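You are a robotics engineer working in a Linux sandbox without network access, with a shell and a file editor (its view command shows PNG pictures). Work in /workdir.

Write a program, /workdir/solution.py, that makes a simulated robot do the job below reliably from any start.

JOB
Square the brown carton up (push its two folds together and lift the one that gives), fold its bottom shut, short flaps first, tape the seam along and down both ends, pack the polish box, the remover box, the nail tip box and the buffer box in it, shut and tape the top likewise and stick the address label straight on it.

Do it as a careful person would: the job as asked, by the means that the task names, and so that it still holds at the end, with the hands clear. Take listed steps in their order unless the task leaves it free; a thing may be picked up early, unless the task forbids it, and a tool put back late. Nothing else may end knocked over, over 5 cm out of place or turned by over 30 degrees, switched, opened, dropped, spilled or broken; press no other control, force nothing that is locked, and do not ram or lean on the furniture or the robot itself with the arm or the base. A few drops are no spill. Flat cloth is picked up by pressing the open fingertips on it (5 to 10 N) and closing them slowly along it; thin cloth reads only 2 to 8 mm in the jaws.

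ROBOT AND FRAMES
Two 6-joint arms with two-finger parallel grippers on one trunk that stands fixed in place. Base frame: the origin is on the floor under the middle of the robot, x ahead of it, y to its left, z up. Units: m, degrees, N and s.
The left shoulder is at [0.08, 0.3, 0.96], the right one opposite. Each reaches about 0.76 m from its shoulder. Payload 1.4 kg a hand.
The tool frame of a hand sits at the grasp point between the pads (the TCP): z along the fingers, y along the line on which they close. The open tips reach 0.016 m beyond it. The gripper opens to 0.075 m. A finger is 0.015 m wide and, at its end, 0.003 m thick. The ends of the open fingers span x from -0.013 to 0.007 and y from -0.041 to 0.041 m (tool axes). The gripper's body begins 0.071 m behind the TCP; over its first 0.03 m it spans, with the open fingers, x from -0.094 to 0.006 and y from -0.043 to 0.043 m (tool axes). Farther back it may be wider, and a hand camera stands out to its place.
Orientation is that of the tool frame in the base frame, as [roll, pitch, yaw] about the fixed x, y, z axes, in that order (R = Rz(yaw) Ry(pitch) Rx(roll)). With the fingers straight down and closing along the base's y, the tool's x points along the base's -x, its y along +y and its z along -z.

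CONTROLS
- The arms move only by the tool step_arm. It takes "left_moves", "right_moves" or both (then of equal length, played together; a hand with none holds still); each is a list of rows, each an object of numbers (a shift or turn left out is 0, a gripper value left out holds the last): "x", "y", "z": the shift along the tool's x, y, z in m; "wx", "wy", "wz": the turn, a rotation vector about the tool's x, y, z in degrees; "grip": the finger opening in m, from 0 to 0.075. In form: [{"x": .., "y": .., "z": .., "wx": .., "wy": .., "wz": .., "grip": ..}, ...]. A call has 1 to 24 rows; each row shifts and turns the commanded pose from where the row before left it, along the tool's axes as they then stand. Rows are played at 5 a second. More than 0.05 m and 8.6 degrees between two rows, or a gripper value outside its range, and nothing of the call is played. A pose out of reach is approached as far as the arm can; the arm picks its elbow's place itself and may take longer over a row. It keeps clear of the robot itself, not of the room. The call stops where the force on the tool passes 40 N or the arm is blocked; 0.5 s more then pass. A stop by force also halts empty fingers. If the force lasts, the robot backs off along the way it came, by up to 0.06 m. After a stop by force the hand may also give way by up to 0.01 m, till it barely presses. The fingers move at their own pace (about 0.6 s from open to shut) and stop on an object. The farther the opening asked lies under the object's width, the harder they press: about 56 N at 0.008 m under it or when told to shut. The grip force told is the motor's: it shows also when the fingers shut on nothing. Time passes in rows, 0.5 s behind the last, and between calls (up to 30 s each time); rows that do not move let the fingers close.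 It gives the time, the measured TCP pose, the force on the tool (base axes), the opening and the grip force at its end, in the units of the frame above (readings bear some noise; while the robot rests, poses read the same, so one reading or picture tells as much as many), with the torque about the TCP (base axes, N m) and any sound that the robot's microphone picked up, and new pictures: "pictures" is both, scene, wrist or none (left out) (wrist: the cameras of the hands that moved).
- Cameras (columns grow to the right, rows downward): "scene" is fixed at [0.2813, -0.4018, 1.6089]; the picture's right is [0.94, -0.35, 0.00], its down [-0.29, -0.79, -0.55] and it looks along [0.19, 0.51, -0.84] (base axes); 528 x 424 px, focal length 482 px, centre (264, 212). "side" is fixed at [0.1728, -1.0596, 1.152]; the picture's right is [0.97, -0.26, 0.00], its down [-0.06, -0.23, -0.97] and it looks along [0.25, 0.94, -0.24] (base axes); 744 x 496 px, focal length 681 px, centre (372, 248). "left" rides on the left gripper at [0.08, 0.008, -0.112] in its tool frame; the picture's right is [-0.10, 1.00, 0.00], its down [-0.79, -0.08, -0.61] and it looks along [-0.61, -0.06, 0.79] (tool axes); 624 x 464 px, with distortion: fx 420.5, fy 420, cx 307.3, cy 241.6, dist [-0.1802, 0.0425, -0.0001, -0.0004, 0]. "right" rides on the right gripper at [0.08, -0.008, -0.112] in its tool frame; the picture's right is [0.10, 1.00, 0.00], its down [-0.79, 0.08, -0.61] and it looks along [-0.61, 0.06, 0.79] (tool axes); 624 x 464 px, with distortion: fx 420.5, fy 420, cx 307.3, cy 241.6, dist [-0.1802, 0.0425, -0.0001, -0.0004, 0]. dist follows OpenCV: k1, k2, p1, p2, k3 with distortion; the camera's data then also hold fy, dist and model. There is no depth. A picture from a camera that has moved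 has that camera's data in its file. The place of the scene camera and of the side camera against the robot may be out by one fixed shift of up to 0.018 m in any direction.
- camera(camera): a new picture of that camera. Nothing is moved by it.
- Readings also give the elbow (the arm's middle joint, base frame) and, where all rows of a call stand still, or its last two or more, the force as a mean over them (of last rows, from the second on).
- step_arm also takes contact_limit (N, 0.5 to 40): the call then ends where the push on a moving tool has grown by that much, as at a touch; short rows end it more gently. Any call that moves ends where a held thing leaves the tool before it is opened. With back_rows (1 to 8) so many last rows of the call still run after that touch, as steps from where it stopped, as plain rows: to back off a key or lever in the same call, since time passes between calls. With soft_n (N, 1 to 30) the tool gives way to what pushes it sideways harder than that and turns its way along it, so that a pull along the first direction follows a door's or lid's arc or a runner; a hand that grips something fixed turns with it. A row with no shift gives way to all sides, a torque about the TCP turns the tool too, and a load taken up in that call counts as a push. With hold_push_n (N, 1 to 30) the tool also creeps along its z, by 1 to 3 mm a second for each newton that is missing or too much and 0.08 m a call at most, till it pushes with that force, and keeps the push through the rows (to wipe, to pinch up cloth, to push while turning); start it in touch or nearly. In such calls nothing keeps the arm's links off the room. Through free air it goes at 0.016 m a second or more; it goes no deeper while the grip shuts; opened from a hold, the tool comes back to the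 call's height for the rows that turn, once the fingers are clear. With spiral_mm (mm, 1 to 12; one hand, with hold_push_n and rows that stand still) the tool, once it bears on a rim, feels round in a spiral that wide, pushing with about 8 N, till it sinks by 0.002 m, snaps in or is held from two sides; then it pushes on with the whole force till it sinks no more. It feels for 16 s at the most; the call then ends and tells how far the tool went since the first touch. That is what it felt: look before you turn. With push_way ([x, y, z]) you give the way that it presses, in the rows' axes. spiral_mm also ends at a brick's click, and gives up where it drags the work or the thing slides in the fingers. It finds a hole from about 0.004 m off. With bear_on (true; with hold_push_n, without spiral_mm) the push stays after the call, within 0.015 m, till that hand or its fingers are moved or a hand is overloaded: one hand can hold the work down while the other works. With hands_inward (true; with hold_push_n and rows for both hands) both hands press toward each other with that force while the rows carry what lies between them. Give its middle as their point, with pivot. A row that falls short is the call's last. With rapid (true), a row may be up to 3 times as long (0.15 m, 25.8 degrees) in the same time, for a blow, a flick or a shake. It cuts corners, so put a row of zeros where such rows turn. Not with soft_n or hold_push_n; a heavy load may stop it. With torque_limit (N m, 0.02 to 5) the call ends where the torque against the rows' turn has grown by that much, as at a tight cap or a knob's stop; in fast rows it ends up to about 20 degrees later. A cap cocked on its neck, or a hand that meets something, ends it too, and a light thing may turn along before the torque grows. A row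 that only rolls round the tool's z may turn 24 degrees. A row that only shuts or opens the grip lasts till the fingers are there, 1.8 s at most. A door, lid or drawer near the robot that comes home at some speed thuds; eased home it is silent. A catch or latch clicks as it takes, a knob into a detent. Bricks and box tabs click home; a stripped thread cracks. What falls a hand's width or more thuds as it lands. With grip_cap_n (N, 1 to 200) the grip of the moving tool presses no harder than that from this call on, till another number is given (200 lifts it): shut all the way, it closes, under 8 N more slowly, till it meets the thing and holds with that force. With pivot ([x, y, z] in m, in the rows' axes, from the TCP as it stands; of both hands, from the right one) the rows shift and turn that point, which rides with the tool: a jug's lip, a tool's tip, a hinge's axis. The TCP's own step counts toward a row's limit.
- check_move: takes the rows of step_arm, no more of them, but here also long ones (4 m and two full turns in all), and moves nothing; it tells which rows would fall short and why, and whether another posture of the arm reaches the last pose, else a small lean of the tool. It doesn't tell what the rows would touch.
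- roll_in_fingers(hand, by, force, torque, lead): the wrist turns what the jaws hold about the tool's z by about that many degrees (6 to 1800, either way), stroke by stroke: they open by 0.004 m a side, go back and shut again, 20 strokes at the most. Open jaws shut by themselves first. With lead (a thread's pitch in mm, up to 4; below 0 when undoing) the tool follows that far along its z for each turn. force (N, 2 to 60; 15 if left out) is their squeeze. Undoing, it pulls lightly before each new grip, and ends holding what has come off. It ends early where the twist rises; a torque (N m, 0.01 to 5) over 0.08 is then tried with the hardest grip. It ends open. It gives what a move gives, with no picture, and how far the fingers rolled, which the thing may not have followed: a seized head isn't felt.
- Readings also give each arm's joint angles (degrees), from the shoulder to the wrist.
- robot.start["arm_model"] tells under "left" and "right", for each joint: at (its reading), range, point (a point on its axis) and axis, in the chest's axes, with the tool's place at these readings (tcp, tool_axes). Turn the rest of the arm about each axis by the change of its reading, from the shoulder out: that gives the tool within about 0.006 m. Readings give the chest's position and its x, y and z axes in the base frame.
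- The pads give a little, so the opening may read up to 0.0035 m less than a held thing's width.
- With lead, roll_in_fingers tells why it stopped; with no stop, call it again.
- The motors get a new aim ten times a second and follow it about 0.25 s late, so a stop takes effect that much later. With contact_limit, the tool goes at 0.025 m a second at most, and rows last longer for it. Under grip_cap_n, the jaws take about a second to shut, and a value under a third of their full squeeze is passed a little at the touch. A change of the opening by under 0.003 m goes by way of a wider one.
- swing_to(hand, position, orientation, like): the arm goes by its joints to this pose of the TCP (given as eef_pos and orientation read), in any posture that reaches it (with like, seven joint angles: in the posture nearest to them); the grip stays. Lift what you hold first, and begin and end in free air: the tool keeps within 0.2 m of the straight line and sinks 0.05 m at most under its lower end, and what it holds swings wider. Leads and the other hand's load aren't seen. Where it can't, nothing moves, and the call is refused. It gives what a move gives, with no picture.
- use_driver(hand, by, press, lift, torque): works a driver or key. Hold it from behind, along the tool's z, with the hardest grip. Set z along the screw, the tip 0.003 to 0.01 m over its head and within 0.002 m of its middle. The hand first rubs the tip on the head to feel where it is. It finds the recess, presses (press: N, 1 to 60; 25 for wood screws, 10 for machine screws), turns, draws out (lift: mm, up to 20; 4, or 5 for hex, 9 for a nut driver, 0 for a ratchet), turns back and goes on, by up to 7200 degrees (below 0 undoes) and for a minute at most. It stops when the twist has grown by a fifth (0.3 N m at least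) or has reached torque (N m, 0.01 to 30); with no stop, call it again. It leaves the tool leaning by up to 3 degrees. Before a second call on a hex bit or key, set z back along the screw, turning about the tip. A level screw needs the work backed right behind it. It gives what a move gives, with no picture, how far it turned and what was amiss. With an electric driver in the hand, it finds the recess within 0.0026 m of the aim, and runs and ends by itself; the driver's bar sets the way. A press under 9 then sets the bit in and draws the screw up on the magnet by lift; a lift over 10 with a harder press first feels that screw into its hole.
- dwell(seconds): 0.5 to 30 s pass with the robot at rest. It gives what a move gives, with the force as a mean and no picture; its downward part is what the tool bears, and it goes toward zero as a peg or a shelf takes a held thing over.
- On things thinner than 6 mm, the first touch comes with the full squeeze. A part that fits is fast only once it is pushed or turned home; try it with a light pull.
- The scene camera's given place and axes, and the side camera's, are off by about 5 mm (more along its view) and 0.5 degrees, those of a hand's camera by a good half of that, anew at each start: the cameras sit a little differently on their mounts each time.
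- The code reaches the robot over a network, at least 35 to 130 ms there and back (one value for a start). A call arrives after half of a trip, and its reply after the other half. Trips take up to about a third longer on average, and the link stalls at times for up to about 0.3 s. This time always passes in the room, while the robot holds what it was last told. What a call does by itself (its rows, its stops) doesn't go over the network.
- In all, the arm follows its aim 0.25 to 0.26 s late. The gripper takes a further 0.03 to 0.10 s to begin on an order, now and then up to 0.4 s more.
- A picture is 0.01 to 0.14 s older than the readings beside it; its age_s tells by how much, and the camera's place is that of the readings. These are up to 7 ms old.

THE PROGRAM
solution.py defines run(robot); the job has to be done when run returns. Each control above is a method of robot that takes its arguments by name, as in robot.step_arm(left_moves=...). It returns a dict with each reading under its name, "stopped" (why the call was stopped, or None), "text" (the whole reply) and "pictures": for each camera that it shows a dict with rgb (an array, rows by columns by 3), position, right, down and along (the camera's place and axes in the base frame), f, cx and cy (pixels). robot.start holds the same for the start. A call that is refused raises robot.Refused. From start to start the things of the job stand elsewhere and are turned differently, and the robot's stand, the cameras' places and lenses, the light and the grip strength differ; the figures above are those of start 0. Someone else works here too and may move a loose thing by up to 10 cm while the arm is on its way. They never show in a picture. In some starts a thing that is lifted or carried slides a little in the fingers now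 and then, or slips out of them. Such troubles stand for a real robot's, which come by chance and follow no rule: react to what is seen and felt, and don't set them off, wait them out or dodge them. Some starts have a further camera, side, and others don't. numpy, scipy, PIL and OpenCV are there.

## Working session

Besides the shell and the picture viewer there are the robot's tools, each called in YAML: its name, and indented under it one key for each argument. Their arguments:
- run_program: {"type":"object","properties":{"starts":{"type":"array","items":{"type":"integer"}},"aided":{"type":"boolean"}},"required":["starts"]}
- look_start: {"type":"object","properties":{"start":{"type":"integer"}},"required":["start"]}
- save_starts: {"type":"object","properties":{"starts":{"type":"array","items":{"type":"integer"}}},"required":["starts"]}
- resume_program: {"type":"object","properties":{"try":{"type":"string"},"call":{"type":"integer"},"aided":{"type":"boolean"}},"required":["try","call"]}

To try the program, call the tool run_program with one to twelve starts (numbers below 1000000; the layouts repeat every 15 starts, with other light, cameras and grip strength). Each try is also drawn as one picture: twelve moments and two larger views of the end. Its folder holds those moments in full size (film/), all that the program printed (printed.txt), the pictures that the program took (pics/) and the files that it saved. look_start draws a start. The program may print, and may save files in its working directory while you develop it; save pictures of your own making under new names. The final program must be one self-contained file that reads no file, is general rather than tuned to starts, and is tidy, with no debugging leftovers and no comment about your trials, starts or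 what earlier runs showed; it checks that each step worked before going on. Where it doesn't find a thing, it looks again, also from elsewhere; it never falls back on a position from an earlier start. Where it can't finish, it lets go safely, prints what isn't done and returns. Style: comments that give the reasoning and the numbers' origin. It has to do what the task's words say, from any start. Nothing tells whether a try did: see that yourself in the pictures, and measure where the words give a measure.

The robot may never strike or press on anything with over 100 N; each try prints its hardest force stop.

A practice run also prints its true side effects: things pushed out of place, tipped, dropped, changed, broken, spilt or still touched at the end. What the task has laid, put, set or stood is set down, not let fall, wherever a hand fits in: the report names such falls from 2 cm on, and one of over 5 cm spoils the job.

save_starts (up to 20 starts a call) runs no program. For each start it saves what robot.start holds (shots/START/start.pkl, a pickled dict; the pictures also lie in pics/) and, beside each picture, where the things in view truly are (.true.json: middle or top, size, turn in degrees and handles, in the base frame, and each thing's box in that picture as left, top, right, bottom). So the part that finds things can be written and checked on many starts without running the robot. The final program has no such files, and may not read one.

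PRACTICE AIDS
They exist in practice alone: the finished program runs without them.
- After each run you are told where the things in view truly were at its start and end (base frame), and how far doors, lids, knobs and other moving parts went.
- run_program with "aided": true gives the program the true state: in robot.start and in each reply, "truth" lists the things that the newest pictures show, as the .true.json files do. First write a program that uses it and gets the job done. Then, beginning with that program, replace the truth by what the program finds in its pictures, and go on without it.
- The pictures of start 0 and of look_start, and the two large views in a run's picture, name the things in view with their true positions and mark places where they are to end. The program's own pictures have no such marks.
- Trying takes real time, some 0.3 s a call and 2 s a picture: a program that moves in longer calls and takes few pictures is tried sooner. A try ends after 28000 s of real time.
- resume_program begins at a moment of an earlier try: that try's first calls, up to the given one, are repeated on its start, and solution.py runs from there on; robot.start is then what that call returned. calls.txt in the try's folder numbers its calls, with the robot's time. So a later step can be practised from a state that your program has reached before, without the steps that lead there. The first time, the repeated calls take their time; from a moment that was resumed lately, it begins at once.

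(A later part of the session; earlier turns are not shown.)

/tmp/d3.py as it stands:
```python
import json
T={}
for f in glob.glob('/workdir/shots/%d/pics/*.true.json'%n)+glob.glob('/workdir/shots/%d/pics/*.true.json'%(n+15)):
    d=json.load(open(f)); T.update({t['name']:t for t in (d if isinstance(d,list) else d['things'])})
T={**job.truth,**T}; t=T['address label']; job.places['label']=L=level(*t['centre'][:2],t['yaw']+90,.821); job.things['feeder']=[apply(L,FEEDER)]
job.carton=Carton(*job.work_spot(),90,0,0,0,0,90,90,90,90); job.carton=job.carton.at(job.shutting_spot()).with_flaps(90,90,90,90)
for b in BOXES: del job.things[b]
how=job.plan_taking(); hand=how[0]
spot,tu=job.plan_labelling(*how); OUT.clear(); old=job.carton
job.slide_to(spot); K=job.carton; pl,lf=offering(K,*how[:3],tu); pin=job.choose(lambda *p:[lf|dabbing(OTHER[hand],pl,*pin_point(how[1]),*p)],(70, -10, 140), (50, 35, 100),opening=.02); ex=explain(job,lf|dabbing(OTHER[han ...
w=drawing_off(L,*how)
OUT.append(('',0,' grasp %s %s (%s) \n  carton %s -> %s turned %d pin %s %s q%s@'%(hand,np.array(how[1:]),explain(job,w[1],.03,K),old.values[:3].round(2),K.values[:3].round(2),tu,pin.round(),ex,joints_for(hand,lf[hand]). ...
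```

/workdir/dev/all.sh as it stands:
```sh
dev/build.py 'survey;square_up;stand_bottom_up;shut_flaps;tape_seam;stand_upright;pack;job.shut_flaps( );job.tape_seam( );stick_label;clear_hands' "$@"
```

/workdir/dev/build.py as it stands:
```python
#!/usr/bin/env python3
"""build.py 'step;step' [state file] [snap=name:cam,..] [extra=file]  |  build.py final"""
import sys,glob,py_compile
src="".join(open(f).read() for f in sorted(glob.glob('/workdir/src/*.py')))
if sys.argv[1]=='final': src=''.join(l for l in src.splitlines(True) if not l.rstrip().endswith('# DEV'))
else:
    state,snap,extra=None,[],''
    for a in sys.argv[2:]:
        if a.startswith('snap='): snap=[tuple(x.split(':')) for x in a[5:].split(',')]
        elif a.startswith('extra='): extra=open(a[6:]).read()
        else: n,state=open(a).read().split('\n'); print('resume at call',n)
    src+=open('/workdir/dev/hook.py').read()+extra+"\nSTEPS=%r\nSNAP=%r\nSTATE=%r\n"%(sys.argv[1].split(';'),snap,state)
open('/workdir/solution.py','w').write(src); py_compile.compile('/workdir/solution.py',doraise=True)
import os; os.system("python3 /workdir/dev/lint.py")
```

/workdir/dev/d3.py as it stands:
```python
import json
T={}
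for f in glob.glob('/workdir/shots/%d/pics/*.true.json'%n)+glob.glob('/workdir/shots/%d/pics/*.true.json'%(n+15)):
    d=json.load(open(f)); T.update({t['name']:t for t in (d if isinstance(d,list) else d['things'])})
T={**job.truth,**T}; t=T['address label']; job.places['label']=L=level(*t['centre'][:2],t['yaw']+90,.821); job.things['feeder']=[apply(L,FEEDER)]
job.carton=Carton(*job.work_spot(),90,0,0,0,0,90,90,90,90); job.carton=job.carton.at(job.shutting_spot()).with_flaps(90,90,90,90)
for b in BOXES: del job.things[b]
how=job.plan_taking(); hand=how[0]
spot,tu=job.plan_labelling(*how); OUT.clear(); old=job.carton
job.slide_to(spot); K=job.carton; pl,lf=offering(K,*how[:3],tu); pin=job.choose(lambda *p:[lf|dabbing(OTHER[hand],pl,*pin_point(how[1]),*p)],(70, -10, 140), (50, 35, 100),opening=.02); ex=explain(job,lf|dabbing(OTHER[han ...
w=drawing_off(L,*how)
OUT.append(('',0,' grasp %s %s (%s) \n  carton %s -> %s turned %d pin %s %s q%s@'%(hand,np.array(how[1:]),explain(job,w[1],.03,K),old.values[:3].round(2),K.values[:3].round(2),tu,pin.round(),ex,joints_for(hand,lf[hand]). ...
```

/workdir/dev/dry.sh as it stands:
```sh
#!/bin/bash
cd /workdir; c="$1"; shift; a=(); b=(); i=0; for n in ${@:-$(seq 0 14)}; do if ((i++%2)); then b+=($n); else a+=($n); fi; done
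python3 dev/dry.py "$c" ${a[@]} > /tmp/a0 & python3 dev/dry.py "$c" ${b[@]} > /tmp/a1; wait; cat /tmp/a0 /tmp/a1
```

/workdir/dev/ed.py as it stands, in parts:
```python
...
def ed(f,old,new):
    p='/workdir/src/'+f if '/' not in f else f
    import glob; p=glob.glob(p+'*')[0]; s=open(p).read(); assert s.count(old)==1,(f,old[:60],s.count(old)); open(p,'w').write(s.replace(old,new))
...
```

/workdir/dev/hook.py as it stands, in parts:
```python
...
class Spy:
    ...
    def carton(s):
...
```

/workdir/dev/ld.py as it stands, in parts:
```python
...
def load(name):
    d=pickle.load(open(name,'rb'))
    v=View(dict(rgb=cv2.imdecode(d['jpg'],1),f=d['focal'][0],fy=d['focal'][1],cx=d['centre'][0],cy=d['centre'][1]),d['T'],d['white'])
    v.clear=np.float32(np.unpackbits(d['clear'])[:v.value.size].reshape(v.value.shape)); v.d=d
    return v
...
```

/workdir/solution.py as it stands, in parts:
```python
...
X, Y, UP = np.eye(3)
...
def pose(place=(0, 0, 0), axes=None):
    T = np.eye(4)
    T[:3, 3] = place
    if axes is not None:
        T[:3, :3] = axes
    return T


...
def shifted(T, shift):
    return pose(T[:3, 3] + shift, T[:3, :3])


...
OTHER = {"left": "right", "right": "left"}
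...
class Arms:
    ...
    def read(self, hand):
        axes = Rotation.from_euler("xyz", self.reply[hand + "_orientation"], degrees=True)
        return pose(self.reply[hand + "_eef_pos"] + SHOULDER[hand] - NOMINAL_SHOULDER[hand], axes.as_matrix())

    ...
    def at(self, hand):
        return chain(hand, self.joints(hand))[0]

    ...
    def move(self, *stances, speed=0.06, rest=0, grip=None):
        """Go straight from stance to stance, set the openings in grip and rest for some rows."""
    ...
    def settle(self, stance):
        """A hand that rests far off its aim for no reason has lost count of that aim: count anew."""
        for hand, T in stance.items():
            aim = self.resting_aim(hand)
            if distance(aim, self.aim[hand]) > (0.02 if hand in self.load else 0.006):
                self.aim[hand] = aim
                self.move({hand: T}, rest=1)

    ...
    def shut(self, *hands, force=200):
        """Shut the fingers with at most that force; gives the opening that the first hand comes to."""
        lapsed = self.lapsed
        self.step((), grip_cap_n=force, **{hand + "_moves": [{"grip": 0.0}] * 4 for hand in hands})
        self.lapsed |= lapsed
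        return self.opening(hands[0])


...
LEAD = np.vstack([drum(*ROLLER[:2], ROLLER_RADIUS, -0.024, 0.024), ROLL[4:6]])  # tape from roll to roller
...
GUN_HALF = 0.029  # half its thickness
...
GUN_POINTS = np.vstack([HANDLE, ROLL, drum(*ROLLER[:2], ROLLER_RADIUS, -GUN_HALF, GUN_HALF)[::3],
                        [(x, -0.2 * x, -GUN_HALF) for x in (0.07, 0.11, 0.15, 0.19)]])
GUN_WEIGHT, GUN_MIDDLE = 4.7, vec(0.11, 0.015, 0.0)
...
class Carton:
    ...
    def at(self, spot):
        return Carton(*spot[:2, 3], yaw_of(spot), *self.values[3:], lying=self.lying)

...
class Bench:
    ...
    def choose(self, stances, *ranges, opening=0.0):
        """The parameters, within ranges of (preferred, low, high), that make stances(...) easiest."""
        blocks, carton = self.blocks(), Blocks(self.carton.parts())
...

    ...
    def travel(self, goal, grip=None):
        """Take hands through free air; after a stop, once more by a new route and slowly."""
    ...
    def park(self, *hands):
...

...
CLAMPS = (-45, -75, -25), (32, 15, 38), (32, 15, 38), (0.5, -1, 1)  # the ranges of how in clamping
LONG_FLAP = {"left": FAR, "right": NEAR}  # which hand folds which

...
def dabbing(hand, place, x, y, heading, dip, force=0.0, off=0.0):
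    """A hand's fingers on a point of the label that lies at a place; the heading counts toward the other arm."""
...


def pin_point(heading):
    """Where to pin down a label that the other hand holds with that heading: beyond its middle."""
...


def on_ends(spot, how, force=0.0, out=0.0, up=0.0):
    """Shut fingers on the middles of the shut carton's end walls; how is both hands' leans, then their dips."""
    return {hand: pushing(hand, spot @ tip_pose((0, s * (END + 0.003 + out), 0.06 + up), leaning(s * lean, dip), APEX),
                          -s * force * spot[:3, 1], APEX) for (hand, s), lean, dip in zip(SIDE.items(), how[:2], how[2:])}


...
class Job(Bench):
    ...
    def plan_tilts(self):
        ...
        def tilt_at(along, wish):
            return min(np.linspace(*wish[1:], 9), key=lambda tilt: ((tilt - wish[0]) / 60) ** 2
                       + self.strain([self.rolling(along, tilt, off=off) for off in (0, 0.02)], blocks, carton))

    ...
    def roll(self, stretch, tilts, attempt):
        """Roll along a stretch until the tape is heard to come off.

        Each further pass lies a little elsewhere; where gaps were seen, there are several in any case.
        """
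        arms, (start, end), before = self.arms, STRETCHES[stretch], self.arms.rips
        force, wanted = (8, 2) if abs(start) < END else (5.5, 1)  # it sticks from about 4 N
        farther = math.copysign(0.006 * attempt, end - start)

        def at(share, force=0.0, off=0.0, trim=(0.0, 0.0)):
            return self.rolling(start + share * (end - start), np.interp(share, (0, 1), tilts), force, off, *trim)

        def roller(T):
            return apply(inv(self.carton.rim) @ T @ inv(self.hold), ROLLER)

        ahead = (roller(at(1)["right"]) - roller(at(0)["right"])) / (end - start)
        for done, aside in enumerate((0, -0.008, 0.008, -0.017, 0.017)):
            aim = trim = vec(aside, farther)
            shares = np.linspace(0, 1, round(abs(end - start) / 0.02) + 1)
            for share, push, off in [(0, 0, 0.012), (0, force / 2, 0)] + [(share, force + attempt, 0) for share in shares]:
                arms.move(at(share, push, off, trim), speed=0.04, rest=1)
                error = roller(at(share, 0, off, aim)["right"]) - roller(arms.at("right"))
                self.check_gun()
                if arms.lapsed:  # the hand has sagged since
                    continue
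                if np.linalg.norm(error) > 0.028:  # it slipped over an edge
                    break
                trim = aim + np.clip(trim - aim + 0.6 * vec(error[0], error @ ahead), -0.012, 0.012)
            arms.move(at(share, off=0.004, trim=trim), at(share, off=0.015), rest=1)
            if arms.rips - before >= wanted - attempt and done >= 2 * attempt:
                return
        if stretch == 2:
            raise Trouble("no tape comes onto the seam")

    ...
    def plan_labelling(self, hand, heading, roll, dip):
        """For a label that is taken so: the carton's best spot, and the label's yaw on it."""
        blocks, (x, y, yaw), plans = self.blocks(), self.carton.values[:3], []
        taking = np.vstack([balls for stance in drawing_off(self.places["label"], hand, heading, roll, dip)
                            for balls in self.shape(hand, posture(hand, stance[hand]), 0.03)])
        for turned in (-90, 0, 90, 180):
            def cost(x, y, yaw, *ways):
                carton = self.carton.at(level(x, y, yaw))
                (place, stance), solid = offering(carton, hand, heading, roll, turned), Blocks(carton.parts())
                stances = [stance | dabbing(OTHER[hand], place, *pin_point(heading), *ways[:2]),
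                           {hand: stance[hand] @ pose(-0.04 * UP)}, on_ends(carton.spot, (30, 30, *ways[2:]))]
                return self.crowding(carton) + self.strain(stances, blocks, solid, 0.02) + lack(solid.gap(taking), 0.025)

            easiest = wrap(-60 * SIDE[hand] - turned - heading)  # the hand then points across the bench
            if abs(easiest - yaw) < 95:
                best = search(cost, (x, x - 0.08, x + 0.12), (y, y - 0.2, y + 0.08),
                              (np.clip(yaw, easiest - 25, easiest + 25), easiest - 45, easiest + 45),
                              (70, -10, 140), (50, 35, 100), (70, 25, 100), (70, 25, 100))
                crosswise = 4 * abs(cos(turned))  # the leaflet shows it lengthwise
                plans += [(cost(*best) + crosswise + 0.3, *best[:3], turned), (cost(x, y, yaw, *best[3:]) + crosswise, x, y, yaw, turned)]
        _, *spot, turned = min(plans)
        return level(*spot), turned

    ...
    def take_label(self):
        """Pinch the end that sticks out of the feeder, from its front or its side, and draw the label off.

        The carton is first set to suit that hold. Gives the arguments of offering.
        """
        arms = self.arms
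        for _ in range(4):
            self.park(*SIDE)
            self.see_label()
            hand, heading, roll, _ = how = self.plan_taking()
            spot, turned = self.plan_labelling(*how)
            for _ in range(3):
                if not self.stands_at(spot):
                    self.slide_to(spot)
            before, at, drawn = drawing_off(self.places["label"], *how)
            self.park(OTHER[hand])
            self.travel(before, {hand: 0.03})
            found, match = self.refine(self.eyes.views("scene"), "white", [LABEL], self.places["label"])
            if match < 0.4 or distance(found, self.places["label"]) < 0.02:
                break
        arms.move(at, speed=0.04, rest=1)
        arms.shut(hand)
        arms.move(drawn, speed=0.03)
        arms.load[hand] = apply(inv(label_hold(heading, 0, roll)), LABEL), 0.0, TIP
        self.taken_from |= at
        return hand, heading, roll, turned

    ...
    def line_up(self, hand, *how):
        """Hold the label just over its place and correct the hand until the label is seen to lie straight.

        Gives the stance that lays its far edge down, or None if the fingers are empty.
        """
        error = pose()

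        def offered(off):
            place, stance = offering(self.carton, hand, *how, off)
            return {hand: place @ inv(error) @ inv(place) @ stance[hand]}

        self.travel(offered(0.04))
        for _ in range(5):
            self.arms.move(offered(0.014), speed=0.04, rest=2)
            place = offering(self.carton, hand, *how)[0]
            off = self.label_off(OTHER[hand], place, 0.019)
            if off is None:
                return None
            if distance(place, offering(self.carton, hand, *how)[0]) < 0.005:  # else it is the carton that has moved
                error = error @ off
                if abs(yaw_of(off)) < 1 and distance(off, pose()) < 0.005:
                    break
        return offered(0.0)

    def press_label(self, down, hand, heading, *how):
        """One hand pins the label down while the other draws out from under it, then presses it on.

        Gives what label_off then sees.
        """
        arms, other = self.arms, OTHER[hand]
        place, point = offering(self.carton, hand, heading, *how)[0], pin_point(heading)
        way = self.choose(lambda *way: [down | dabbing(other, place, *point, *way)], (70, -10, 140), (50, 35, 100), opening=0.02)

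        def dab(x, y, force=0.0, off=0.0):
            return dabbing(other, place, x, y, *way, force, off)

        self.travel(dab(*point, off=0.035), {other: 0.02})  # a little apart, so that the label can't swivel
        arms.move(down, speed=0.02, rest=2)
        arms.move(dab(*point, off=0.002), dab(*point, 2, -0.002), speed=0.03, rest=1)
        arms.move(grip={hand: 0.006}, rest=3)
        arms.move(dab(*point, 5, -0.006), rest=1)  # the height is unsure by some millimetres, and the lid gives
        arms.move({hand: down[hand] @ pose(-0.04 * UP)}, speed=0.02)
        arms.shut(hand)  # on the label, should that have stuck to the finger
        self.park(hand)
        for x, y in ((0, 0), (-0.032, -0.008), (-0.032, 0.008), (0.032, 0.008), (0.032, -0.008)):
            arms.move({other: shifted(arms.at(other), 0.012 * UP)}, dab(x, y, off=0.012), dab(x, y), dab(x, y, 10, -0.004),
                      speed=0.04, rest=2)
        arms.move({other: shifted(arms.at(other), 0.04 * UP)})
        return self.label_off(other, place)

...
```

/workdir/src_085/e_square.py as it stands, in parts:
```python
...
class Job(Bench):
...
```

```bash
cd /workdir; cat > /tmp/e.py <<'EOF'
exec(open('dev/ed.py').read())
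ed('c_','''                        [(x, -0.2 * x, -GUN_HALF) for x in (0.07, 0.11, 0.15, 0.19)]])''','''                        [(x, -0.2 * x, -GUN_HALF) for x in (0.07, 0.11, 0.15, 0.19)],
                        *np.linspace(LEAD[4:6], LEAD[-2:], 9)])''')
ed('g_','for off in (0, 0.02)], blocks, carton))','for off in (0, 0.012)], blocks, carton))')
ed('g_','''            shares = np.linspace(0, 1, round(abs(end - start) / 0.02) + 1)
            for share, push, off in [(0, 0, 0.012), (0, force / 2, 0)] + [(share, force + attempt, 0) for share in shares]:
                arms.move(at(share, push, off, trim), speed=0.04, rest=1)
''','''            for share, push, off in steps:
                arms.move(at(share, push, off, trim), speed=0.04, rest=1)
                if off:
                    arms.settle(at(share, push, off, trim))
''')
ed('g_','''        farther = math.copysign(0.006 * attempt, end - start)
''','''        farther = math.copysign(0.006 * attempt, end - start)
        steps = [(0, 0, 0.012), (0, force / 2, 0)] + [(share, force + attempt, 0) for share in np.linspace(0, 1, 6)]
''')
ed('g_','''            if arms.rips - before >= wanted - attempt and done >= 2 * attempt:
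                return
        if stretch == 2:
''','''            if share > 0.7 and arms.rips - before >= wanted - attempt and done >= 2 * attempt:
                return
        if stretch == 2 and arms.rips == before:
''')
ed('i_','''        self.travel(offered(0.04))
''','''        self.park(OTHER[hand])
        self.travel(offered(0.04))
''')
ed('i_','''        way = self.choose(lambda *way: [down | dabbing(other, place, *point, *way)], (70, -10, 140), (50, 35, 100), opening=0.02)
''','''        label = arms.load.pop(hand)  # no longer a thing to keep clear of
        way = self.choose(lambda *way: pinning(down, place, heading, *way), *PINS, opening=0.02)
''')
ed('i_','''        arms.shut(hand)  # on the label, should that have stuck to the finger
''','''        arms.shut(hand)  # on the label, should that have stuck to the finger
        arms.load[hand] = label
''')
ed('i_','''                stances = [stance | dabbing(OTHER[hand], place, *pin_point(heading), *ways[:2]),
                           {hand: stance[hand] @ pose(-0.04 * UP)}, on_ends(carton.spot, (30, 30, *ways[2:]))]
''','''                stances = [*pinning(stance, place, heading, *ways[:2]), on_ends(carton.spot, (30, 30, *ways[2:]))]
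''')
ed('i_','''                              (70, -10, 140), (50, 35, 100), (70, 25, 100), (70, 25, 100))''','''                              *PINS, (70, 25, 100), (70, 25, 100))''')
ed('e_','''def on_ends(spot''','''def pinning(down, place, heading, *way):
    """One hand pins the label down, while the other, in the stance down, draws out from under it and rises."""
    (hand, T), = down.items()
    pin, drawn = dabbing(OTHER[hand], place, *pin_point(heading), *way), T @ pose(-0.04 * UP)
    return [pin | {hand: each} for each in (T, drawn, shifted(drawn, 0.08 * UP))]


def on_ends(spot''')
ed('e_','''LONG_FLAP = ''','''PINS = (80, -10, 140), (50, 35, 100)  # the ranges of way in pinning
LONG_FLAP = ''')
EOF
python3 /tmp/e.py; python3 dev/build.py final; cp solution.py /tmp/new.py; cp final_085.py solution.py; cat dev/ld.py | head -12; cat dev/d1.py dev/d2.py | cut -c1-240
```

```text
"""offline: load src and saved views"""
import glob,pickle,sys
exec("".join(open(f).read() for f in sorted(glob.glob('/workdir/src/*.py'))))
np.set_printoptions(precision=3, suppress=True, linewidth=200)
def load(name):
    d=pickle.load(open(name,'rb'))
    v=View(dict(rgb=cv2.imdecode(d['jpg'],1),f=d['focal'][0],fy=d['focal'][1],cx=d['centre'][0],cy=d['centre'][1]),d['T'],d['white'])
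    v.clear=np.float32(np.unpackbits(d['clear'])[:v.value.size].reshape(v.value.shape)); v.d=d
    return v
def show(views,colour,out='/workdir/v/a.png',parts=(),h=424):
    ims=[]
    for v in views:
job.arms.at0=job.arms.at
def tape(job):
    job.bear_gun(gun_hold(-60)); del job.things['gun']; self=job; tilts=job.plan_tilts(); blocks,carton=job.blocks(),Blocks(job.carton.parts())
    for s in range(4):
        for e in range(2):
            st=[job.rolling(STRETCHES[s][e],tilts[s,e],off=o) for o in (0,.02)]; c=job.strain(st,blocks,carton)
            if c>LIM: OUT.append(('',c,'  roll %d%d %.1f %s'%(s,e,c,explain(job,st[1],0,job.carton))))
    R=lambda *a:[self.rolling(STRETCHES[s][e], tilts[s, e]) for s,e in a]; job.plan_steadying(R((1,0),(1,1)),R((0,0),(0,1))); del job.arms.load['right']; job.things['gun']=G; job.park(*SIDE)
G=job.things['gun']
job.shut_flaps(); tape(job); OUT.append(("",0,"B")); job.carry(job.plan_tipping,90,9); OUT.append(("",0,"C")); job.carry(job.plan_tipping,90,9); OUT.append(('',0,'  -- top')); job.pack()

job.shut_flaps(); tape(job)
job.make_room(); wall,later,how,_=job.plan_opening(0.);  job.carton=lying(later,80); OUT.append(('',0,'  at %s'%np.round(job.carton.values[:3],2))); job.carry(job.plan_tipping,90,9)
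```

```bash
cd /workdir; sed -i 's/for o in (0,.02)/for o in (0,.012)/' dev/d1.py; sed -i 's/pin=job.choose(lambda \*p:\[lf|dabbing(OTHER\[hand\],pl,\*pin_point(how\[1\]),\*p)\],(70, -10, 140), (50, 35, 100),opening=.02)/pin=job.choose(lambda *p:pinning(lf,pl,how[1],*p),*PINS,opening=.02)/' dev/d3.py; time SHOW= LIM=0.5 dev/dry.sh "$(cat dev/d3.py)" | cut -c1-170 | grep -v '^   \[' | sed 's/ q\[.*//'
```

```text
layout 0 edge 0.29
 grasp left [-15. -90.  10.] () 
  carton [ 0.43  0.   -9.57] -> [ 0.43  0.   20.  ] turned -90 pin [80. 50.] 
layout 2 edge 0.35
 grasp left [ 60. -90.  15.] () 
  carton [ 0.44 -0.03 -8.  ] -> [  0.47  -0.06 -26.63] turned -90 pin [80. 50.] 
layout 4 edge 0.30
 grasp left [22.5 90.   5. ] () 
  carton [ 0.43  0.   -9.71] -> [  0.47  -0.06 -10.77] turned -90 pin [80. 50.] l q3=-77
layout 6 edge 0.25
 grasp left [-22.5  90.   10. ] (l q4=169) 
  carton [  0.39  -0.09 -17.87] -> [ 0.38 -0.18 14.62] turned -90 pin [80. 50.] 
layout 8 edge 0.18
 grasp right [-45. -90.   5.] () 
  carton [  0.38  -0.06 -14.14] -> [ 0.45 -0.12 13.15] turned 90 pin [80. 50.] r q3=-88; r q5=-108
layout 10 edge 0.29
 grasp left [-22.5 -90.   10. ] () 
  carton [ 0.43  0.01 -9.46] -> [ 0.43  0.01 27.5 ] turned -90 pin [80. 50.] 
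layout 12 edge 0.23
 grasp left [30. 90.  5.] () 
  carton [  0.37  -0.08 -14.82] -> [  0.4   -0.15 -25.81] turned -90 pin [80. 50.] 
layout 14 edge 0.30
 grasp left [-15.  90.   5.] () 
  carton [ 0.43  0.01 -9.72] -> [ 0.48 -0.07 21.79] turned -90 pin [80. 50.] l q3=-77
layout 1 edge 0.35
 grasp left [ 30. -90.   5.] (l q3=-77) 
  carton [  0.46  -0.14 -16.9 ] -> [ 0.45 -0.21  1.49] turned -90 pin [80. 50.] 
layout 3 edge 0.13
  slide_to [39.8 20 100 43.4] 1.1 l arm3-carton 9; l q5=110; l q5=111; r arm1-leaflet 10; r arm14-gun 10
 grasp right [-90.  90.   0.] () 
  carton [  0.37  -0.03 -13.62] -> [ 0.36 -0.23 53.99] turned 90 pin [80. 50.] r q4=11
layout 5 edge 0.28
 grasp left [22.5 90.   5. ] () 
  carton [  0.39  -0.08 -16.6 ] -> [  0.41  -0.14 -20.86] turned -90 pin [80. 50.] 
layout 7 edge 0.33
 grasp left [-45.  90.  10.] () 
  carton [  0.43  -0.07 -12.75] -> [ 0.47 -0.12 45.46] turned -90 pin [80. 50.] 
layout 9 edge 0.30
 grasp left [-60.  90.  10.] (l q4=170) 
  carton [  0.41  -0.09 -15.38] -> [  0.51  -0.17 -45.  ] turned 90 pin [85. 51.] 
layout 11 edge 0.24
 grasp right [-90.  90.   5.] (r q2=45) 
  carton [  0.38  -0.06 -14.43] -> [ 0.38 -0.15 50.76] turned 90 pin [78. 49.] 
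layout 13 edge 0.25
 grasp left [22.5 90.   5. ] () 
  carton [  0.37  -0.1  -15.62] -> [  0.39  -0.15 -21.42] turned -90 pin [80. 50.] l q3=-77
real	1m30.464s
user	2m41.056s
sys	0m0.135s
```

```bash
cd /workdir; time SHOW=shutting_spot LIM=1.5 dev/dry.sh "$(cat dev/d2.py dev/d1.py)" 1 2 3 11 | cut -c1-190
```

```text
layout 1 edge 0.35
  plan_opening [0 0 0 -0.03 11 14 58 74.1] 13.4 l arm7-feeder -0; l fing-feeder -9
  at [ 0.49 -0.19 -9.38]
  plan_tipping [0.452 -0.092 -1.7 -66.5 38 37.8 1] 10.4 l arm14-feeder 3; l arm4-feeder 3; l fing-feeder -6; l q2=42; l q2=44; l q3=79; r q2=48; r q2=51; r q3=100; r q3=96; r q5=-107
  shutting_spot [0.486 -0.104 -12.2 0.783 0.549] 1.7 l q2=51; l q4=4; l q4=6; l q4=7; r q2=52; r q4=2; r q4=4
B
C
  plan_tipping [0.418 -0.102 -5.58 -70.4 38 24.5 1] 2.8 l arm14-feeder 7; l fing-feeder 0; l fing-feeder 3; l q2=53; l q3=-88; l q3=-89; r q2=164; r q2=166; r q3=-84; r q3=79; r q4=13; r q5=
  -- top
  shutting_spot [0.457 -0.138 -16.8 1.78 2.33] 3.6 l arm16-feeder 9; l q2=45; l q4=5; l q4=7; r q3=77; r q4=1; r q4=2; r q4=3; r q5=-110
  take_hold:l [1.81] 1.8 l arm4-feeder 11; l arm4-feeder 9; l fing-feeder 5; l q2=45; l q4=5; l q4=6; l q4=7; r arm4-carton 12
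  take_hold:r [3] 2.3 l arm4-feeder 9; l q4=6; r q3=85; r q4=2; r q4=3; r q4=4
  lay_flat:r [90 45] 1.5 l arm4-feeder 7; l q4=6
  roll 00 1.7 r fing-feeder 2
layout 3 edge 0.13
  at [ 0.37 -0.12  0.17]
  plan_tipping [0.271 -0.034 -4.37 -32.5 21.4 38 0.594] 2.6 l q3=82; r q3=86; r q3=88; r q5=-108; r q5=-119
  shutting_spot [0.397 -0.022 -6.38 13.7 14.4] 0.5 
B
C
  -- top
  shutting_spot [0.366 -0.039 -13.5 11 25.9] 0.0 
  plan_steadying [0.03 -14.9 12] 1.7 apart 10; apart 28; l arm14-stand 6; l q3=-77; l q3=-81
layout 2 edge 0.35
  at [ 0.48 -0.13 -1.3 ]
  shutting_spot [0.467 -0.063 -7.89 8.64 0.188] 0.8 
B
C
  -- top
  shutting_spot [0.437 -0.027 -8.24 30 16.2] 1.2 
layout 11 edge 0.24
  at [ 0.39 -0.13 -3.57]
  shutting_spot [0.395 -0.019 -6.09 17.8 2.89] 0.2 
B
C
  -- top
  shutting_spot [0.407 -0.038 -10.1 13.6 5.95] 0.4 
real	1m56.630s
user	3m15.208s
sys	0m0.114s
```

```bash
cd /workdir; python3 - <<'EOF'
import json,glob
for n in (0,3,8,12):
    for f in glob.glob('shots/%d/pics/*scene.true.json'%n):
        d=json.load(open(f)); T={t['name']:t for t in (d if isinstance(d,list) else d['things'])}; print(n,T['brown carton']['centre'])
EOF
cat > dev/x30.py <<'EOF'

_press, _dabbing = Job.press_label, dabbing
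def _press2(self, *a):
    global dabbing
    c = next(t["centre"] for t in SPY.start["truth"] if t["name"] == "brown carton")
    if not hasattr(SPY.job, "faulted") and min(math.dist(c[:2], p) for p in FAULTY) < .002:
        self.faulted = [0]; log("TROUBLE injected")
        def dabbing(hand, place, x, y, heading, dip, force=0.0, off=0.0):
            miss = "dab" == sys._getframe(1).f_code.co_name and (x, y) == pin_point(a[2])
            return _dabbing(hand, place, x, y, heading, dip, *((0, max(off, .02)) if miss else (force, off)))
    try: return _press(self, *a)
    finally: dabbing = _dabbing
Job.press_label = _press2
EOF
python3 - <<'EOF' >> dev/x30.py
import json,glob
P=[]
for n in (0,8,12):
    for f in glob.glob('/workdir/shots/%d/pics/*scene.true.json'%n):
        d=json.load(open(f)); T={t['name']:t for t in (d if isinstance(d,list) else d['things'])}; P.append(T['brown carton']['centre'][:2])
print('FAULTY =',P)
EOF
sed -i 's/c = next(t\["centre"\] for t in SPY.start\["truth"\] if t\["name"\] == "brown carton")/c = next((t["centre"] for t in SPY.start["truth"] if t["name"] == "brown carton"), (0, 0))/' dev/x30.py; tail -1 dev/x30.py; dev/all.sh extra=dev/x30.py
```

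```text
0 [0.474, 0.01, 0.742]
3 [0.328, -0.053, 0.742]
8 [0.408, -0.027, 0.742]
12 [0.471, -0.102, 0.742]
FAULTY = [[0.474, 0.01], [0.408, -0.027], [0.471, -0.102]]
```

run_program:
  starts: [69,54,61,46,67,52,72,63,60,68,71,62]
  aided: true

```text
start 69: the program ran to its end; ended at 1168 s after 564 calls; force stops 0; side effects: none; picture: runs/087_start69/film.png
truly, at the start (base frame, m): brown carton middle [0.441, -0.099, 0.742], turned -99.0 degrees; polish box middle [0.509, 0.089, 0.763], turned 28.0 degrees; brown carton inside top [0.399, -0.092, 0.818], turned -99.0 degrees; remover box middle [0.469, 0.162, 0.765], turned 28.0 degrees; nail tip box middle [0.617, 0.147, 0.757], turned 28.0 degrees; buffer box middle [0.578, 0.22, 0.759], turned 28.0 degrees; address label middle [0.483, 0.294, 0.821], turned 28.0 degrees; label feeder middle [0.465, 0.328, 0.783], turned 28.0 degrees; brown carton front bottom flap middle [0.355, -0.086, 0.742], turned to 0.0 degrees (shut 90.0, open 0.0); brown carton left bottom flap middle [0.364, -0.057, 0.748], turned to 0.0 degrees (shut 90.0, open 0.0); green work board middle [0.498, 0.225, 0.743], turned 28.0 degrees; brown carton back bottom flap middle [0.333, -0.234, 0.751], turned to 0.0 degrees (shut 90.0, open 0.0); brown carton right bottom flap middle [0.333, -0.265, 0.744], turned to -0.0 degrees (shut 90.0, open 0.0); brown carton left wall middle [0.445, -0.069, 0.748], turned to 2.0 degrees (shut 90.0, open 0.0); brown carton back wall middle [0.419, -0.247, 0.751], turned to 178.0 degrees (shut 90.0, open 0.0); brown carton right wall middle [0.414, -0.277, 0.744], turned to 2.0 degrees (shut 90.0, open 0.0)
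truly, at the end (base frame, m): brown carton middle [0.579, -0.199, 0.79], turned -134.0 degrees; brown carton inside top [0.524, -0.146, 0.748], turned -134.0 degrees; address label middle [0.483, -0.129, 0.84], turned -47.0 degrees; label feeder middle [0.465, 0.328, 0.783], turned 28.0 degrees; brown carton right top flap middle [0.474, -0.196, 0.834], turned to 89.8 degrees (shut 90.0, open 0.0); brown carton right wall middle [0.448, -0.224, 0.79], turned to 88.2 degrees (shut 90.0, open 0.0); red tape gun middle [0.497, -0.439, 0.775], turned 4.0 degrees; brown carton front top flap middle [0.551, -0.172, 0.838], turned to 90.0 degrees (shut 90.0, open 0.0); brown carton back top flap middle [0.493, -0.122, 0.838], turned to 90.1 degrees (shut 90.0, open 0.0); brown work board middle [0.503, -0.449, 0.743], turned -87.0 degrees; green work board middle [0.498, 0.225, 0.743], turned 28.0 degrees; brown carton back wall middle [0.465, -0.095, 0.79], turned to 91.8 degrees (shut 90.0, open 0.0); brown carton left top flap middle [0.571, -0.099, 0.834], turned to 89.8 degrees (shut 90.0, open 0.0)
truly, parts that move: brown carton front bottom flap turns from 90 (shut) to 0 (open) degrees: 0 at the start, -3 to 90.3 on the way, 90 at the end; brown carton left bottom flap turns from 90 (shut) to 0 (open) degrees: 0 at the start, -2.4 to 98.4 on the way, 89.7 at the end; brown carton back bottom flap turns from 90 (shut) to 0 (open) degrees: 0 at the start, -2.2 to 90.3 on the way, 90 at the end; brown carton right bottom flap turns from 90 (shut) to 0 (open) degrees: -0 at the start, -8.2 to 97.9 on the way, 89.7 at the end; brown carton left wall turns from 90 (shut) to 0 (open) degrees: 2 at the start, 2 to 135 on the way, 88.2 at the end; brown carton back wall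 turns from 90 (shut) to 0 (open) degrees: 178 at the start, 45 to 178 on the way, 91.8 at the end; brown carton right wall turns from 90 (shut) to 0 (open) degrees: 2 at the start, 2 to 135 on the way, 88.2 at the end; brown carton right top flap turns from 90 (shut) to 0 (open) degrees: -0 at the start, -2.7 to 93.3 on the way, 89.8 at the end
C[ 0.522 -0.147  0.79 ] y-44 p-90 r-0 w88 rB90 bT90 fT90 lT90 rT90

start 54: the program ran to its end; ended at 1169 s after 573 calls; force stops 0; side effects: none; picture: runs/087_start54/film.png
truly, at the start (base frame, m): brown carton middle [0.441, -0.099, 0.742], turned -98.0 degrees; polish box middle [0.509, 0.089, 0.763], turned 28.0 degrees; brown carton inside top [0.399, -0.092, 0.818], turned -98.0 degrees; remover box middle [0.469, 0.162, 0.765], turned 28.0 degrees; nail tip box middle [0.617, 0.147, 0.757], turned 28.0 degrees; buffer box middle [0.578, 0.22, 0.759], turned 28.0 degrees; address label middle [0.483, 0.295, 0.821], turned 28.0 degrees; brown carton left bottom flap middle [0.364, -0.057, 0.748], turned to 0.0 degrees (shut 90.0, open 0.0); brown carton front bottom flap middle [0.355, -0.086, 0.742], turned to 0.0 degrees (shut 90.0, open 0.0); brown carton left wall middle [0.445, -0.069, 0.748], turned to 2.0 degrees (shut 90.0, open 0.0); brown carton back bottom flap middle [0.333, -0.234, 0.751], turned to 0.0 degrees (shut 90.0, open 0.0); brown carton right bottom flap middle [0.333, -0.264, 0.744], turned to -0.0 degrees (shut 90.0, open 0.0); brown carton back wall middle [0.419, -0.247, 0.751], turned to 178.0 degrees (shut 90.0, open 0.0); brown carton left top flap middle [0.527, -0.081, 0.748], turned to 0.0 degrees (shut 90.0, open 0.0); brown carton front top flap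 middle [0.526, -0.111, 0.742], turned to 0.0 degrees (shut 90.0, open 0.0); label feeder middle [0.465, 0.328, 0.783], turned 28.0 degrees
truly, at the end (base frame, m): brown carton middle [0.577, -0.2, 0.79], turned -136.0 degrees; brown carton inside top [0.524, -0.145, 0.748], turned -136.0 degrees; address label middle [0.489, -0.132, 0.841], turned -44.0 degrees; brown carton right top flap middle [0.471, -0.194, 0.834], turned to 89.8 degrees (shut 90.0, open 0.0); label feeder middle [0.465, 0.328, 0.783], turned 28.0 degrees; brown carton right wall middle [0.444, -0.221, 0.79], turned to 87.6 degrees (shut 90.0, open 0.0); brown carton front top flap middle [0.55, -0.173, 0.838], turned to 90.0 degrees (shut 90.0, open 0.0); red tape gun middle [0.494, -0.446, 0.775], turned 3.0 degrees; brown carton back top flap middle [0.493, -0.121, 0.838], turned to 90.1 degrees (shut 90.0, open 0.0); brown work board middle [0.503, -0.449, 0.743], turned -87.0 degrees; green work board middle [0.498, 0.225, 0.743], turned 28.0 degrees; brown carton back wall middle [0.466, -0.094, 0.79], turned to 92.4 degrees (shut 90.0, open 0.0); brown carton left top flap middle [0.572, -0.101, 0.834], turned to 89.8 degrees (shut 90.0, open 0.0)
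truly, parts that move: brown carton left bottom flap turns from 90 (shut) to 0 (open) degrees: 0 at the start, -2.6 to 98.6 on the way, 89.7 at the end; brown carton front bottom flap turns from 90 (shut) to 0 (open) degrees: 0 at the start, -1 to 90.3 on the way, 90 at the end; brown carton left wall turns from 90 (shut) to 0 (open) degrees: 2 at the start, 2 to 135 on the way, 87.6 at the end; brown carton back bottom flap turns from 90 (shut) to 0 (open) degrees: 0 at the start, -0.7 to 90.3 on the way, 90 at the end; brown carton right bottom flap turns from 90 (shut) to 0 (open) degrees: -0 at the start, -3.4 to 95.4 on the way, 89.7 at the end; brown carton back wall turns from 90 (shut) to 0 (open) degrees: 178 at the start, 45 to 178 on the way, 92.4 at the end; brown carton left top flap turns from 90 (shut) to 0 (open) degrees: 0 at the start, -0.6 to 94.2 on the way, 89.8 at the end; brown carton front top flap turns from 90 (shut) to 0 (open) degrees: 0 at the start, -0.5 to 90.3 on the way, 90 at the end
C[ 0.521 -0.147  0.79 ] y-46 p-90 r-0 w88 bT90 fT90 lT90 rT90

start 61: the program ran to its end; ended at 1344 s after 662 calls; force stops 0; side effects: none; picture: runs/087_start61/film.png
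truly, at the start (base frame, m): brown carton middle [0.499, -0.104, 0.742], turned -88.0 degrees; polish box middle [0.562, 0.319, 0.763], turned 178.0 degrees; brown carton inside top [0.457, -0.105, 0.818], turned -88.0 degrees; remover box middle [0.559, 0.236, 0.765], turned 178.0 degrees; nail tip box middle [0.439, 0.323, 0.757], turned 178.0 degrees; buffer box middle [0.436, 0.24, 0.759], turned 178.0 degrees; address label middle [0.481, 0.129, 0.821], turned 178.0 degrees; label feeder middle [0.48, 0.091, 0.783], turned 178.0 degrees; brown carton left bottom flap middle [0.416, -0.077, 0.748], turned to 0.0 degrees (shut 90.0, open 0.0); brown carton front bottom flap middle [0.413, -0.107, 0.742], turned to 0.0 degrees (shut 90.0, open 0.0); green work board middle [0.503, 0.196, 0.743], turned 178.0 degrees; brown carton back bottom flap middle [0.418, -0.257, 0.751], turned to 0.0 degrees (shut 90.0, open 0.0); brown carton left wall middle [0.498, -0.074, 0.748], turned to 2.0 degrees (shut 90.0, open 0.0); brown carton right bottom flap middle [0.423, -0.287, 0.744], turned to -0.0 degrees (shut 90.0, open 0.0); brown carton back wall middle [0.505, -0.254, 0.751], turned to 178.0 degrees (shut 90.0, open 0.0); brown carton left top flap middle [0.58, -0.071, 0.748], turned to 0.0 degrees (shut 90.0, open 0.0)
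truly, at the end (base frame, m): brown carton middle [0.546, -0.22, 0.79], turned -119.0 degrees; address label middle [0.465, -0.13, 0.84], turned 151.0 degrees; brown carton right top flap middle [0.445, -0.243, 0.834], turned to 89.8 degrees (shut 90.0, open 0.0); brown carton right wall middle [0.426, -0.277, 0.79], turned to 89.3 degrees (shut 90.0, open 0.0); brown carton back top flap middle [0.444, -0.165, 0.838], turned to 90.1 degrees (shut 90.0, open 0.0); brown carton front top flap middle [0.512, -0.201, 0.838], turned to 90.1 degrees (shut 90.0, open 0.0); brown carton back wall middle [0.41, -0.147, 0.79], turned to 90.7 degrees (shut 90.0, open 0.0); brown carton left top flap middle [0.511, -0.123, 0.834], turned to 89.8 degrees (shut 90.0, open 0.0); red tape gun middle [0.551, -0.456, 0.775], turned 7.0 degrees; green work board middle [0.503, 0.196, 0.743], turned 178.0 degrees; brown work board middle [0.555, -0.457, 0.743], turned -84.0 degrees; label feeder middle [0.48, 0.091, 0.783], turned 178.0 degrees
truly, parts that move: brown carton left bottom flap turns from 90 (shut) to 0 (open) degrees: 0 at the start, -5.4 to 99.1 on the way, 89.7 at the end; brown carton front bottom flap turns from 90 (shut) to 0 (open) degrees: 0 at the start, -1.5 to 90.3 on the way, 90 at the end; brown carton back bottom flap turns from 90 (shut) to 0 (open) degrees: 0 at the start, -1.1 to 90.3 on the way, 89.8 at the end; brown carton left wall turns from 90 (shut) to 0 (open) degrees: 2 at the start, 2 to 135 on the way, 89.3 at the end; brown carton right bottom flap turns from 90 (shut) to 0 (open) degrees: -0 at the start, -9.7 to 94.5 on the way, 89.7 at the end; brown carton back wall turns from 90 (shut) to 0 (open) degrees: 178 at the start, 45 to 178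 on the way, 90.7 at the end; brown carton left top flap turns from 90 (shut) to 0 (open) degrees: 0 at the start, -0.8 to 96.6 on the way, 89.8 at the end; brown carton right wall turns from 90 (shut) to 0 (open) degrees: 2 at the start, 2 to 135 on the way, 89.3 at the end
C[ 0.478 -0.183  0.79 ] y-29 p-90 r-0 w89 bT90 fT90 lT90 rT90

start 46: the program ran to its end; ended at 1233 s after 563 calls; force stops 0; side effects: none; picture: runs/087_start46/film.png
truly, at the start (base frame, m): brown carton middle [0.499, -0.104, 0.742], turned -88.0 degrees; polish box middle [0.562, 0.319, 0.763], turned 178.0 degrees; brown carton inside top [0.457, -0.106, 0.818], turned -88.0 degrees; remover box middle [0.559, 0.236, 0.765], turned 178.0 degrees; nail tip box middle [0.439, 0.323, 0.757], turned 178.0 degrees; buffer box middle [0.436, 0.24, 0.759], turned 178.0 degrees; address label middle [0.481, 0.129, 0.821], turned 178.0 degrees; brown carton left bottom flap middle [0.416, -0.077, 0.748], turned to 0.0 degrees (shut 90.0, open 0.0); brown carton front bottom flap middle [0.413, -0.107, 0.742], turned to 0.0 degrees (shut 90.0, open 0.0); brown carton back bottom flap middle [0.418, -0.257, 0.751], turned to 0.0 degrees (shut 90.0, open 0.0); brown carton left wall middle [0.498, -0.074, 0.748], turned to 2.0 degrees (shut 90.0, open 0.0); label feeder middle [0.48, 0.091, 0.783], turned 178.0 degrees; brown carton right bottom flap middle [0.423, -0.287, 0.744], turned to -0.0 degrees (shut 90.0, open 0.0); brown carton back wall middle [0.504, -0.254, 0.751], turned to 178.0 degrees (shut 90.0, open 0.0); green work board middle [0.503, 0.196, 0.743], turned 178.0 degrees; brown carton right wall middle [0.506, -0.284, 0.744], turned to 2.0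 degrees (shut 90.0, open 0.0)
truly, at the end (base frame, m): brown carton middle [0.533, -0.224, 0.79], turned -102.0 degrees; address label middle [0.434, -0.167, 0.84], turned 168.0 degrees; brown carton right top flap middle [0.441, -0.277, 0.834], turned to 89.8 degrees (shut 90.0, open 0.0); brown carton back top flap middle [0.419, -0.205, 0.838], turned to 90.1 degrees (shut 90.0, open 0.0); brown carton right wall middle [0.434, -0.315, 0.79], turned to 88.0 degrees (shut 90.0, open 0.0); brown carton front top flap middle [0.495, -0.216, 0.838], turned to 90.1 degrees (shut 90.0, open 0.0); brown carton back wall middle [0.381, -0.196, 0.79], turned to 92.0 degrees (shut 90.0, open 0.0); brown carton left top flap middle [0.473, -0.143, 0.834], turned to 89.8 degrees (shut 90.0, open 0.0); brown carton back bottom flap middle [0.419, -0.205, 0.742], turned to 90.0 degrees (shut 90.0, open 0.0); red tape gun middle [0.548, -0.449, 0.775], turned 7.0 degrees; green work board middle [0.503, 0.196, 0.743], turned 178.0 degrees; brown carton left wall middle [0.48, -0.106, 0.79], turned to 88.0 degrees (shut 90.0, open 0.0); brown work board middle [0.555, -0.457, 0.743], turned -84.0 degrees; label feeder middle [0.48, 0.091, 0.783], turned 178.0 degrees
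truly, parts that move: brown carton left bottom flap turns from 90 (shut) to 0 (open) degrees: 0 at the start, -2.7 to 96.5 on the way, 89.7 at the end; brown carton front bottom flap turns from 90 (shut) to 0 (open) degrees: 0 at the start, -2.6 to 90.3 on the way, 90 at the end; brown carton back bottom flap turns from 90 (shut) to 0 (open) degrees: 0 at the start, -1.5 to 90.3 on the way, 90 at the end; brown carton left wall turns from 90 (shut) to 0 (open) degrees: 2 at the start, 2 to 135 on the way, 88 at the end; brown carton right bottom flap turns from 90 (shut) to 0 (open) degrees: -0 at the start, -7.7 to 96.9 on the way, 89.7 at the end; brown carton back wall turns from 90 (shut) to 0 (open) degrees: 178 at the start, 45 to 178 on the way, 92 at the end; brown carton right wall turns from 90 (shut) to 0 (open) degrees: 2 at the start, 2 to 135 on the way, 88 at the end; brown carton right top flap turns from 90 (shut) to 0 (open) degrees: -0 at the start, -3.4 to 91.1 on the way, 89.8 at the end
C[ 0.457 -0.21   0.79 ] y-12 p-90 r0 w88 bB90 bT90 fT90 lT90 rT90

start 67: the program ran to its end; ended at 1310 s after 657 calls; force stops 0; side effects: none; picture: runs/087_start67/film.png
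truly, at the start (base frame, m): brown carton middle [0.502, -0.121, 0.742], turned -67.0 degrees; polish box middle [0.523, 0.099, 0.763], turned 9.0 degrees; brown carton inside top [0.464, -0.137, 0.818], turned -67.0 degrees; remover box middle [0.51, 0.181, 0.765], turned 9.0 degrees; nail tip box middle [0.645, 0.119, 0.757], turned 9.0 degrees; buffer box middle [0.632, 0.201, 0.759], turned 9.0 degrees; address label middle [0.567, 0.302, 0.821], turned 9.0 degrees; brown carton left bottom flap middle [0.415, -0.125, 0.748], turned to 0.0 degrees (shut 90.0, open 0.0); brown carton front bottom flap middle [0.423, -0.154, 0.742], turned to 0.0 degrees (shut 90.0, open 0.0); brown carton left wall middle [0.491, -0.093, 0.748], turned to 2.0 degrees (shut 90.0, open 0.0); green work board middle [0.558, 0.232, 0.743], turned 9.0 degrees; brown carton left top flap middle [0.567, -0.061, 0.748], turned to 0.0 degrees (shut 90.0, open 0.0); brown carton back bottom flap middle [0.481, -0.292, 0.751], turned to 0.0 degrees (shut 90.0, open 0.0); label feeder middle [0.561, 0.339, 0.783], turned 9.0 degrees; brown carton front top flap middle [0.582, -0.087, 0.742], turned to 0.0 degrees (shut 90.0, open 0.0); brown carton right bottom flap middle [0.496, -0.319, 0.744], turned to -0.0 degrees (shut 90.0, open 0.0)
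truly, at the end (base frame, m): brown carton middle [0.535, -0.079, 0.79], turned -55.0 degrees; address label middle [0.426, -0.116, 0.84], turned -146.0 degrees; brown carton back top flap middle [0.443, -0.148, 0.838], turned to 90.1 degrees (shut 90.0, open 0.0); brown carton right top flap middle [0.512, -0.181, 0.834], turned to 89.7 degrees (shut 90.0, open 0.0); brown carton back wall middle [0.412, -0.17, 0.79], turned to 91.8 degrees (shut 90.0, open 0.0); brown carton right wall middle [0.534, -0.212, 0.79], turned to 88.2 degrees (shut 90.0, open 0.0); brown carton front top flap middle [0.504, -0.101, 0.838], turned to 90.0 degrees (shut 90.0, open 0.0); label feeder middle [0.561, 0.339, 0.783], turned 9.0 degrees; red tape gun middle [0.525, -0.477, 0.775], turned -7.0 degrees; brown carton left top flap middle [0.435, -0.067, 0.834], turned to 89.7 degrees (shut 90.0, open 0.0); brown work board middle [0.541, -0.498, 0.743], turned -97.0 degrees; green work board middle [0.558, 0.232, 0.743], turned 9.0 degrees
truly, parts that move: brown carton left bottom flap turns from 90 (shut) to 0 (open) degrees: 0 at the start, -2 to 95.3 on the way, 89.7 at the end; brown carton front bottom flap turns from 90 (shut) to 0 (open) degrees: 0 at the start, -1 to 90.3 on the way, 90 at the end; brown carton left wall turns from 90 (shut) to 0 (open) degrees: 2 at the start, 2 to 135 on the way, 88.2 at the end; brown carton left top flap turns from 90 (shut) to 0 (open) degrees: 0 at the start, 0 to 92 on the way, 89.7 at the end; brown carton back bottom flap turns from 90 (shut) to 0 (open) degrees: 0 at the start, -1.4 to 90.3 on the way, 90 at the end; brown carton front top flap turns from 90 (shut) to 0 (open) degrees: 0 at the start, -3.5 to 90.3 on the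 way, 90 at the end; brown carton right bottom flap turns from 90 (shut) to 0 (open) degrees: -0 at the start, -2.2 to 97.6 on the way, 89.7 at the end; brown carton back wall turns from 90 (shut) to 0 (open) degrees: 178 at the start, 45 to 178 on the way, 91.8 at the end
C[ 0.473 -0.124  0.79 ] y35 p-90 r-0 w88 bT90 fT90 lT90 rT90

start 52: the program ran to its end; ended at 1473 s after 717 calls; force stops 0; side effects: none; picture: runs/087_start52/film.png
truly, at the start (base frame, m): brown carton middle [0.502, -0.121, 0.742], turned -67.0 degrees; polish box middle [0.523, 0.099, 0.763], turned 9.0 degrees; brown carton inside top [0.464, -0.137, 0.818], turned -67.0 degrees; remover box middle [0.51, 0.181, 0.765], turned 9.0 degrees; nail tip box middle [0.645, 0.119, 0.757], turned 9.0 degrees; buffer box middle [0.632, 0.201, 0.759], turned 9.0 degrees; address label middle [0.567, 0.302, 0.821], turned 9.0 degrees; brown carton left bottom flap middle [0.415, -0.125, 0.748], turned to 0.0 degrees (shut 90.0, open 0.0); brown carton front bottom flap middle [0.423, -0.154, 0.742], turned to 0.0 degrees (shut 90.0, open 0.0); brown carton left wall middle [0.491, -0.093, 0.748], turned to 2.0 degrees (shut 90.0, open 0.0); brown carton back bottom flap middle [0.481, -0.292, 0.751], turned to 0.0 degrees (shut 90.0, open 0.0); brown carton right bottom flap middle [0.496, -0.319, 0.744], turned to -0.0 degrees (shut 90.0, open 0.0); brown carton left top flap middle [0.567, -0.061, 0.748], turned to 0.0 degrees (shut 90.0, open 0.0); brown carton back wall middle [0.561, -0.259, 0.751], turned to 178.0 degrees (shut 90.0, open 0.0); brown carton front top flap middle [0.582, -0.087, 0.742], turned to 0.0 degrees (shut 90.0, open 0.0); brown carton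 right wall middle [0.572, -0.287, 0.744], turned to 2.0 degrees (shut 90.0, open 0.0)
truly, at the end (base frame, m): brown carton middle [0.526, -0.063, 0.79], turned -46.0 degrees; address label middle [0.431, -0.121, 0.84], turned -138.0 degrees; brown carton back top flap middle [0.448, -0.148, 0.838], turned to 90.1 degrees (shut 90.0, open 0.0); brown carton right top flap middle [0.52, -0.169, 0.834], turned to 89.7 degrees (shut 90.0, open 0.0); brown carton back wall middle [0.421, -0.175, 0.79], turned to 92.3 degrees (shut 90.0, open 0.0); label feeder middle [0.561, 0.339, 0.783], turned 9.0 degrees; brown carton right wall middle [0.548, -0.195, 0.79], turned to 87.7 degrees (shut 90.0, open 0.0); red tape gun middle [0.523, -0.481, 0.775], turned -6.0 degrees; brown carton front top flap middle [0.499, -0.09, 0.838], turned to 90.0 degrees (shut 90.0, open 0.0); brown carton left top flap middle [0.426, -0.069, 0.834], turned to 89.7 degrees (shut 90.0, open 0.0); brown work board middle [0.541, -0.498, 0.743], turned -97.0 degrees; brown carton back bottom flap middle [0.448, -0.148, 0.742], turned to 90.0 degrees (shut 90.0, open 0.0); green work board middle [0.558, 0.232, 0.743], turned 9.0 degrees; brown carton left wall middle [0.398, -0.043, 0.79], turned to 87.7 degrees (shut 90.0, open 0.0)
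truly, parts that move: brown carton left bottom flap turns from 90 (shut) to 0 (open) degrees: 0 at the start, -2.1 to 94.7 on the way, 89.7 at the end; brown carton front bottom flap turns from 90 (shut) to 0 (open) degrees: 0 at the start, -0.6 to 90.4 on the way, 90 at the end; brown carton left wall turns from 90 (shut) to 0 (open) degrees: 2 at the start, 2 to 135 on the way, 87.7 at the end; brown carton back bottom flap turns from 90 (shut) to 0 (open) degrees: 0 at the start, -1.8 to 90.3 on the way, 90 at the end; brown carton right bottom flap turns from 90 (shut) to 0 (open) degrees: -0 at the start, -7 to 96.1 on the way, 89.7 at the end; brown carton left top flap turns from 90 (shut) to 0 (open) degrees: 0 at the start, -1.4 to 92.6 on the way, 89.7 at the end; brown carton back wall turns from 90 (shut) to 0 (open) degrees: 178 at the start, 45 to 178 on the way, 92.3 at the end; brown carton front top flap turns from 90 (shut) to 0 (open) degrees: 0 at the start, -0.6 to 90.3 on the way, 90 at the end
C[ 0.473 -0.119  0.79 ] y45 p-90 r-0 w88 bB90 bT90 fT90 lT90 rT90

start 72: the program ran to its end; ended at 1320 s after 631 calls; force stops 0; side effects: none; picture: runs/087_start72/film.png
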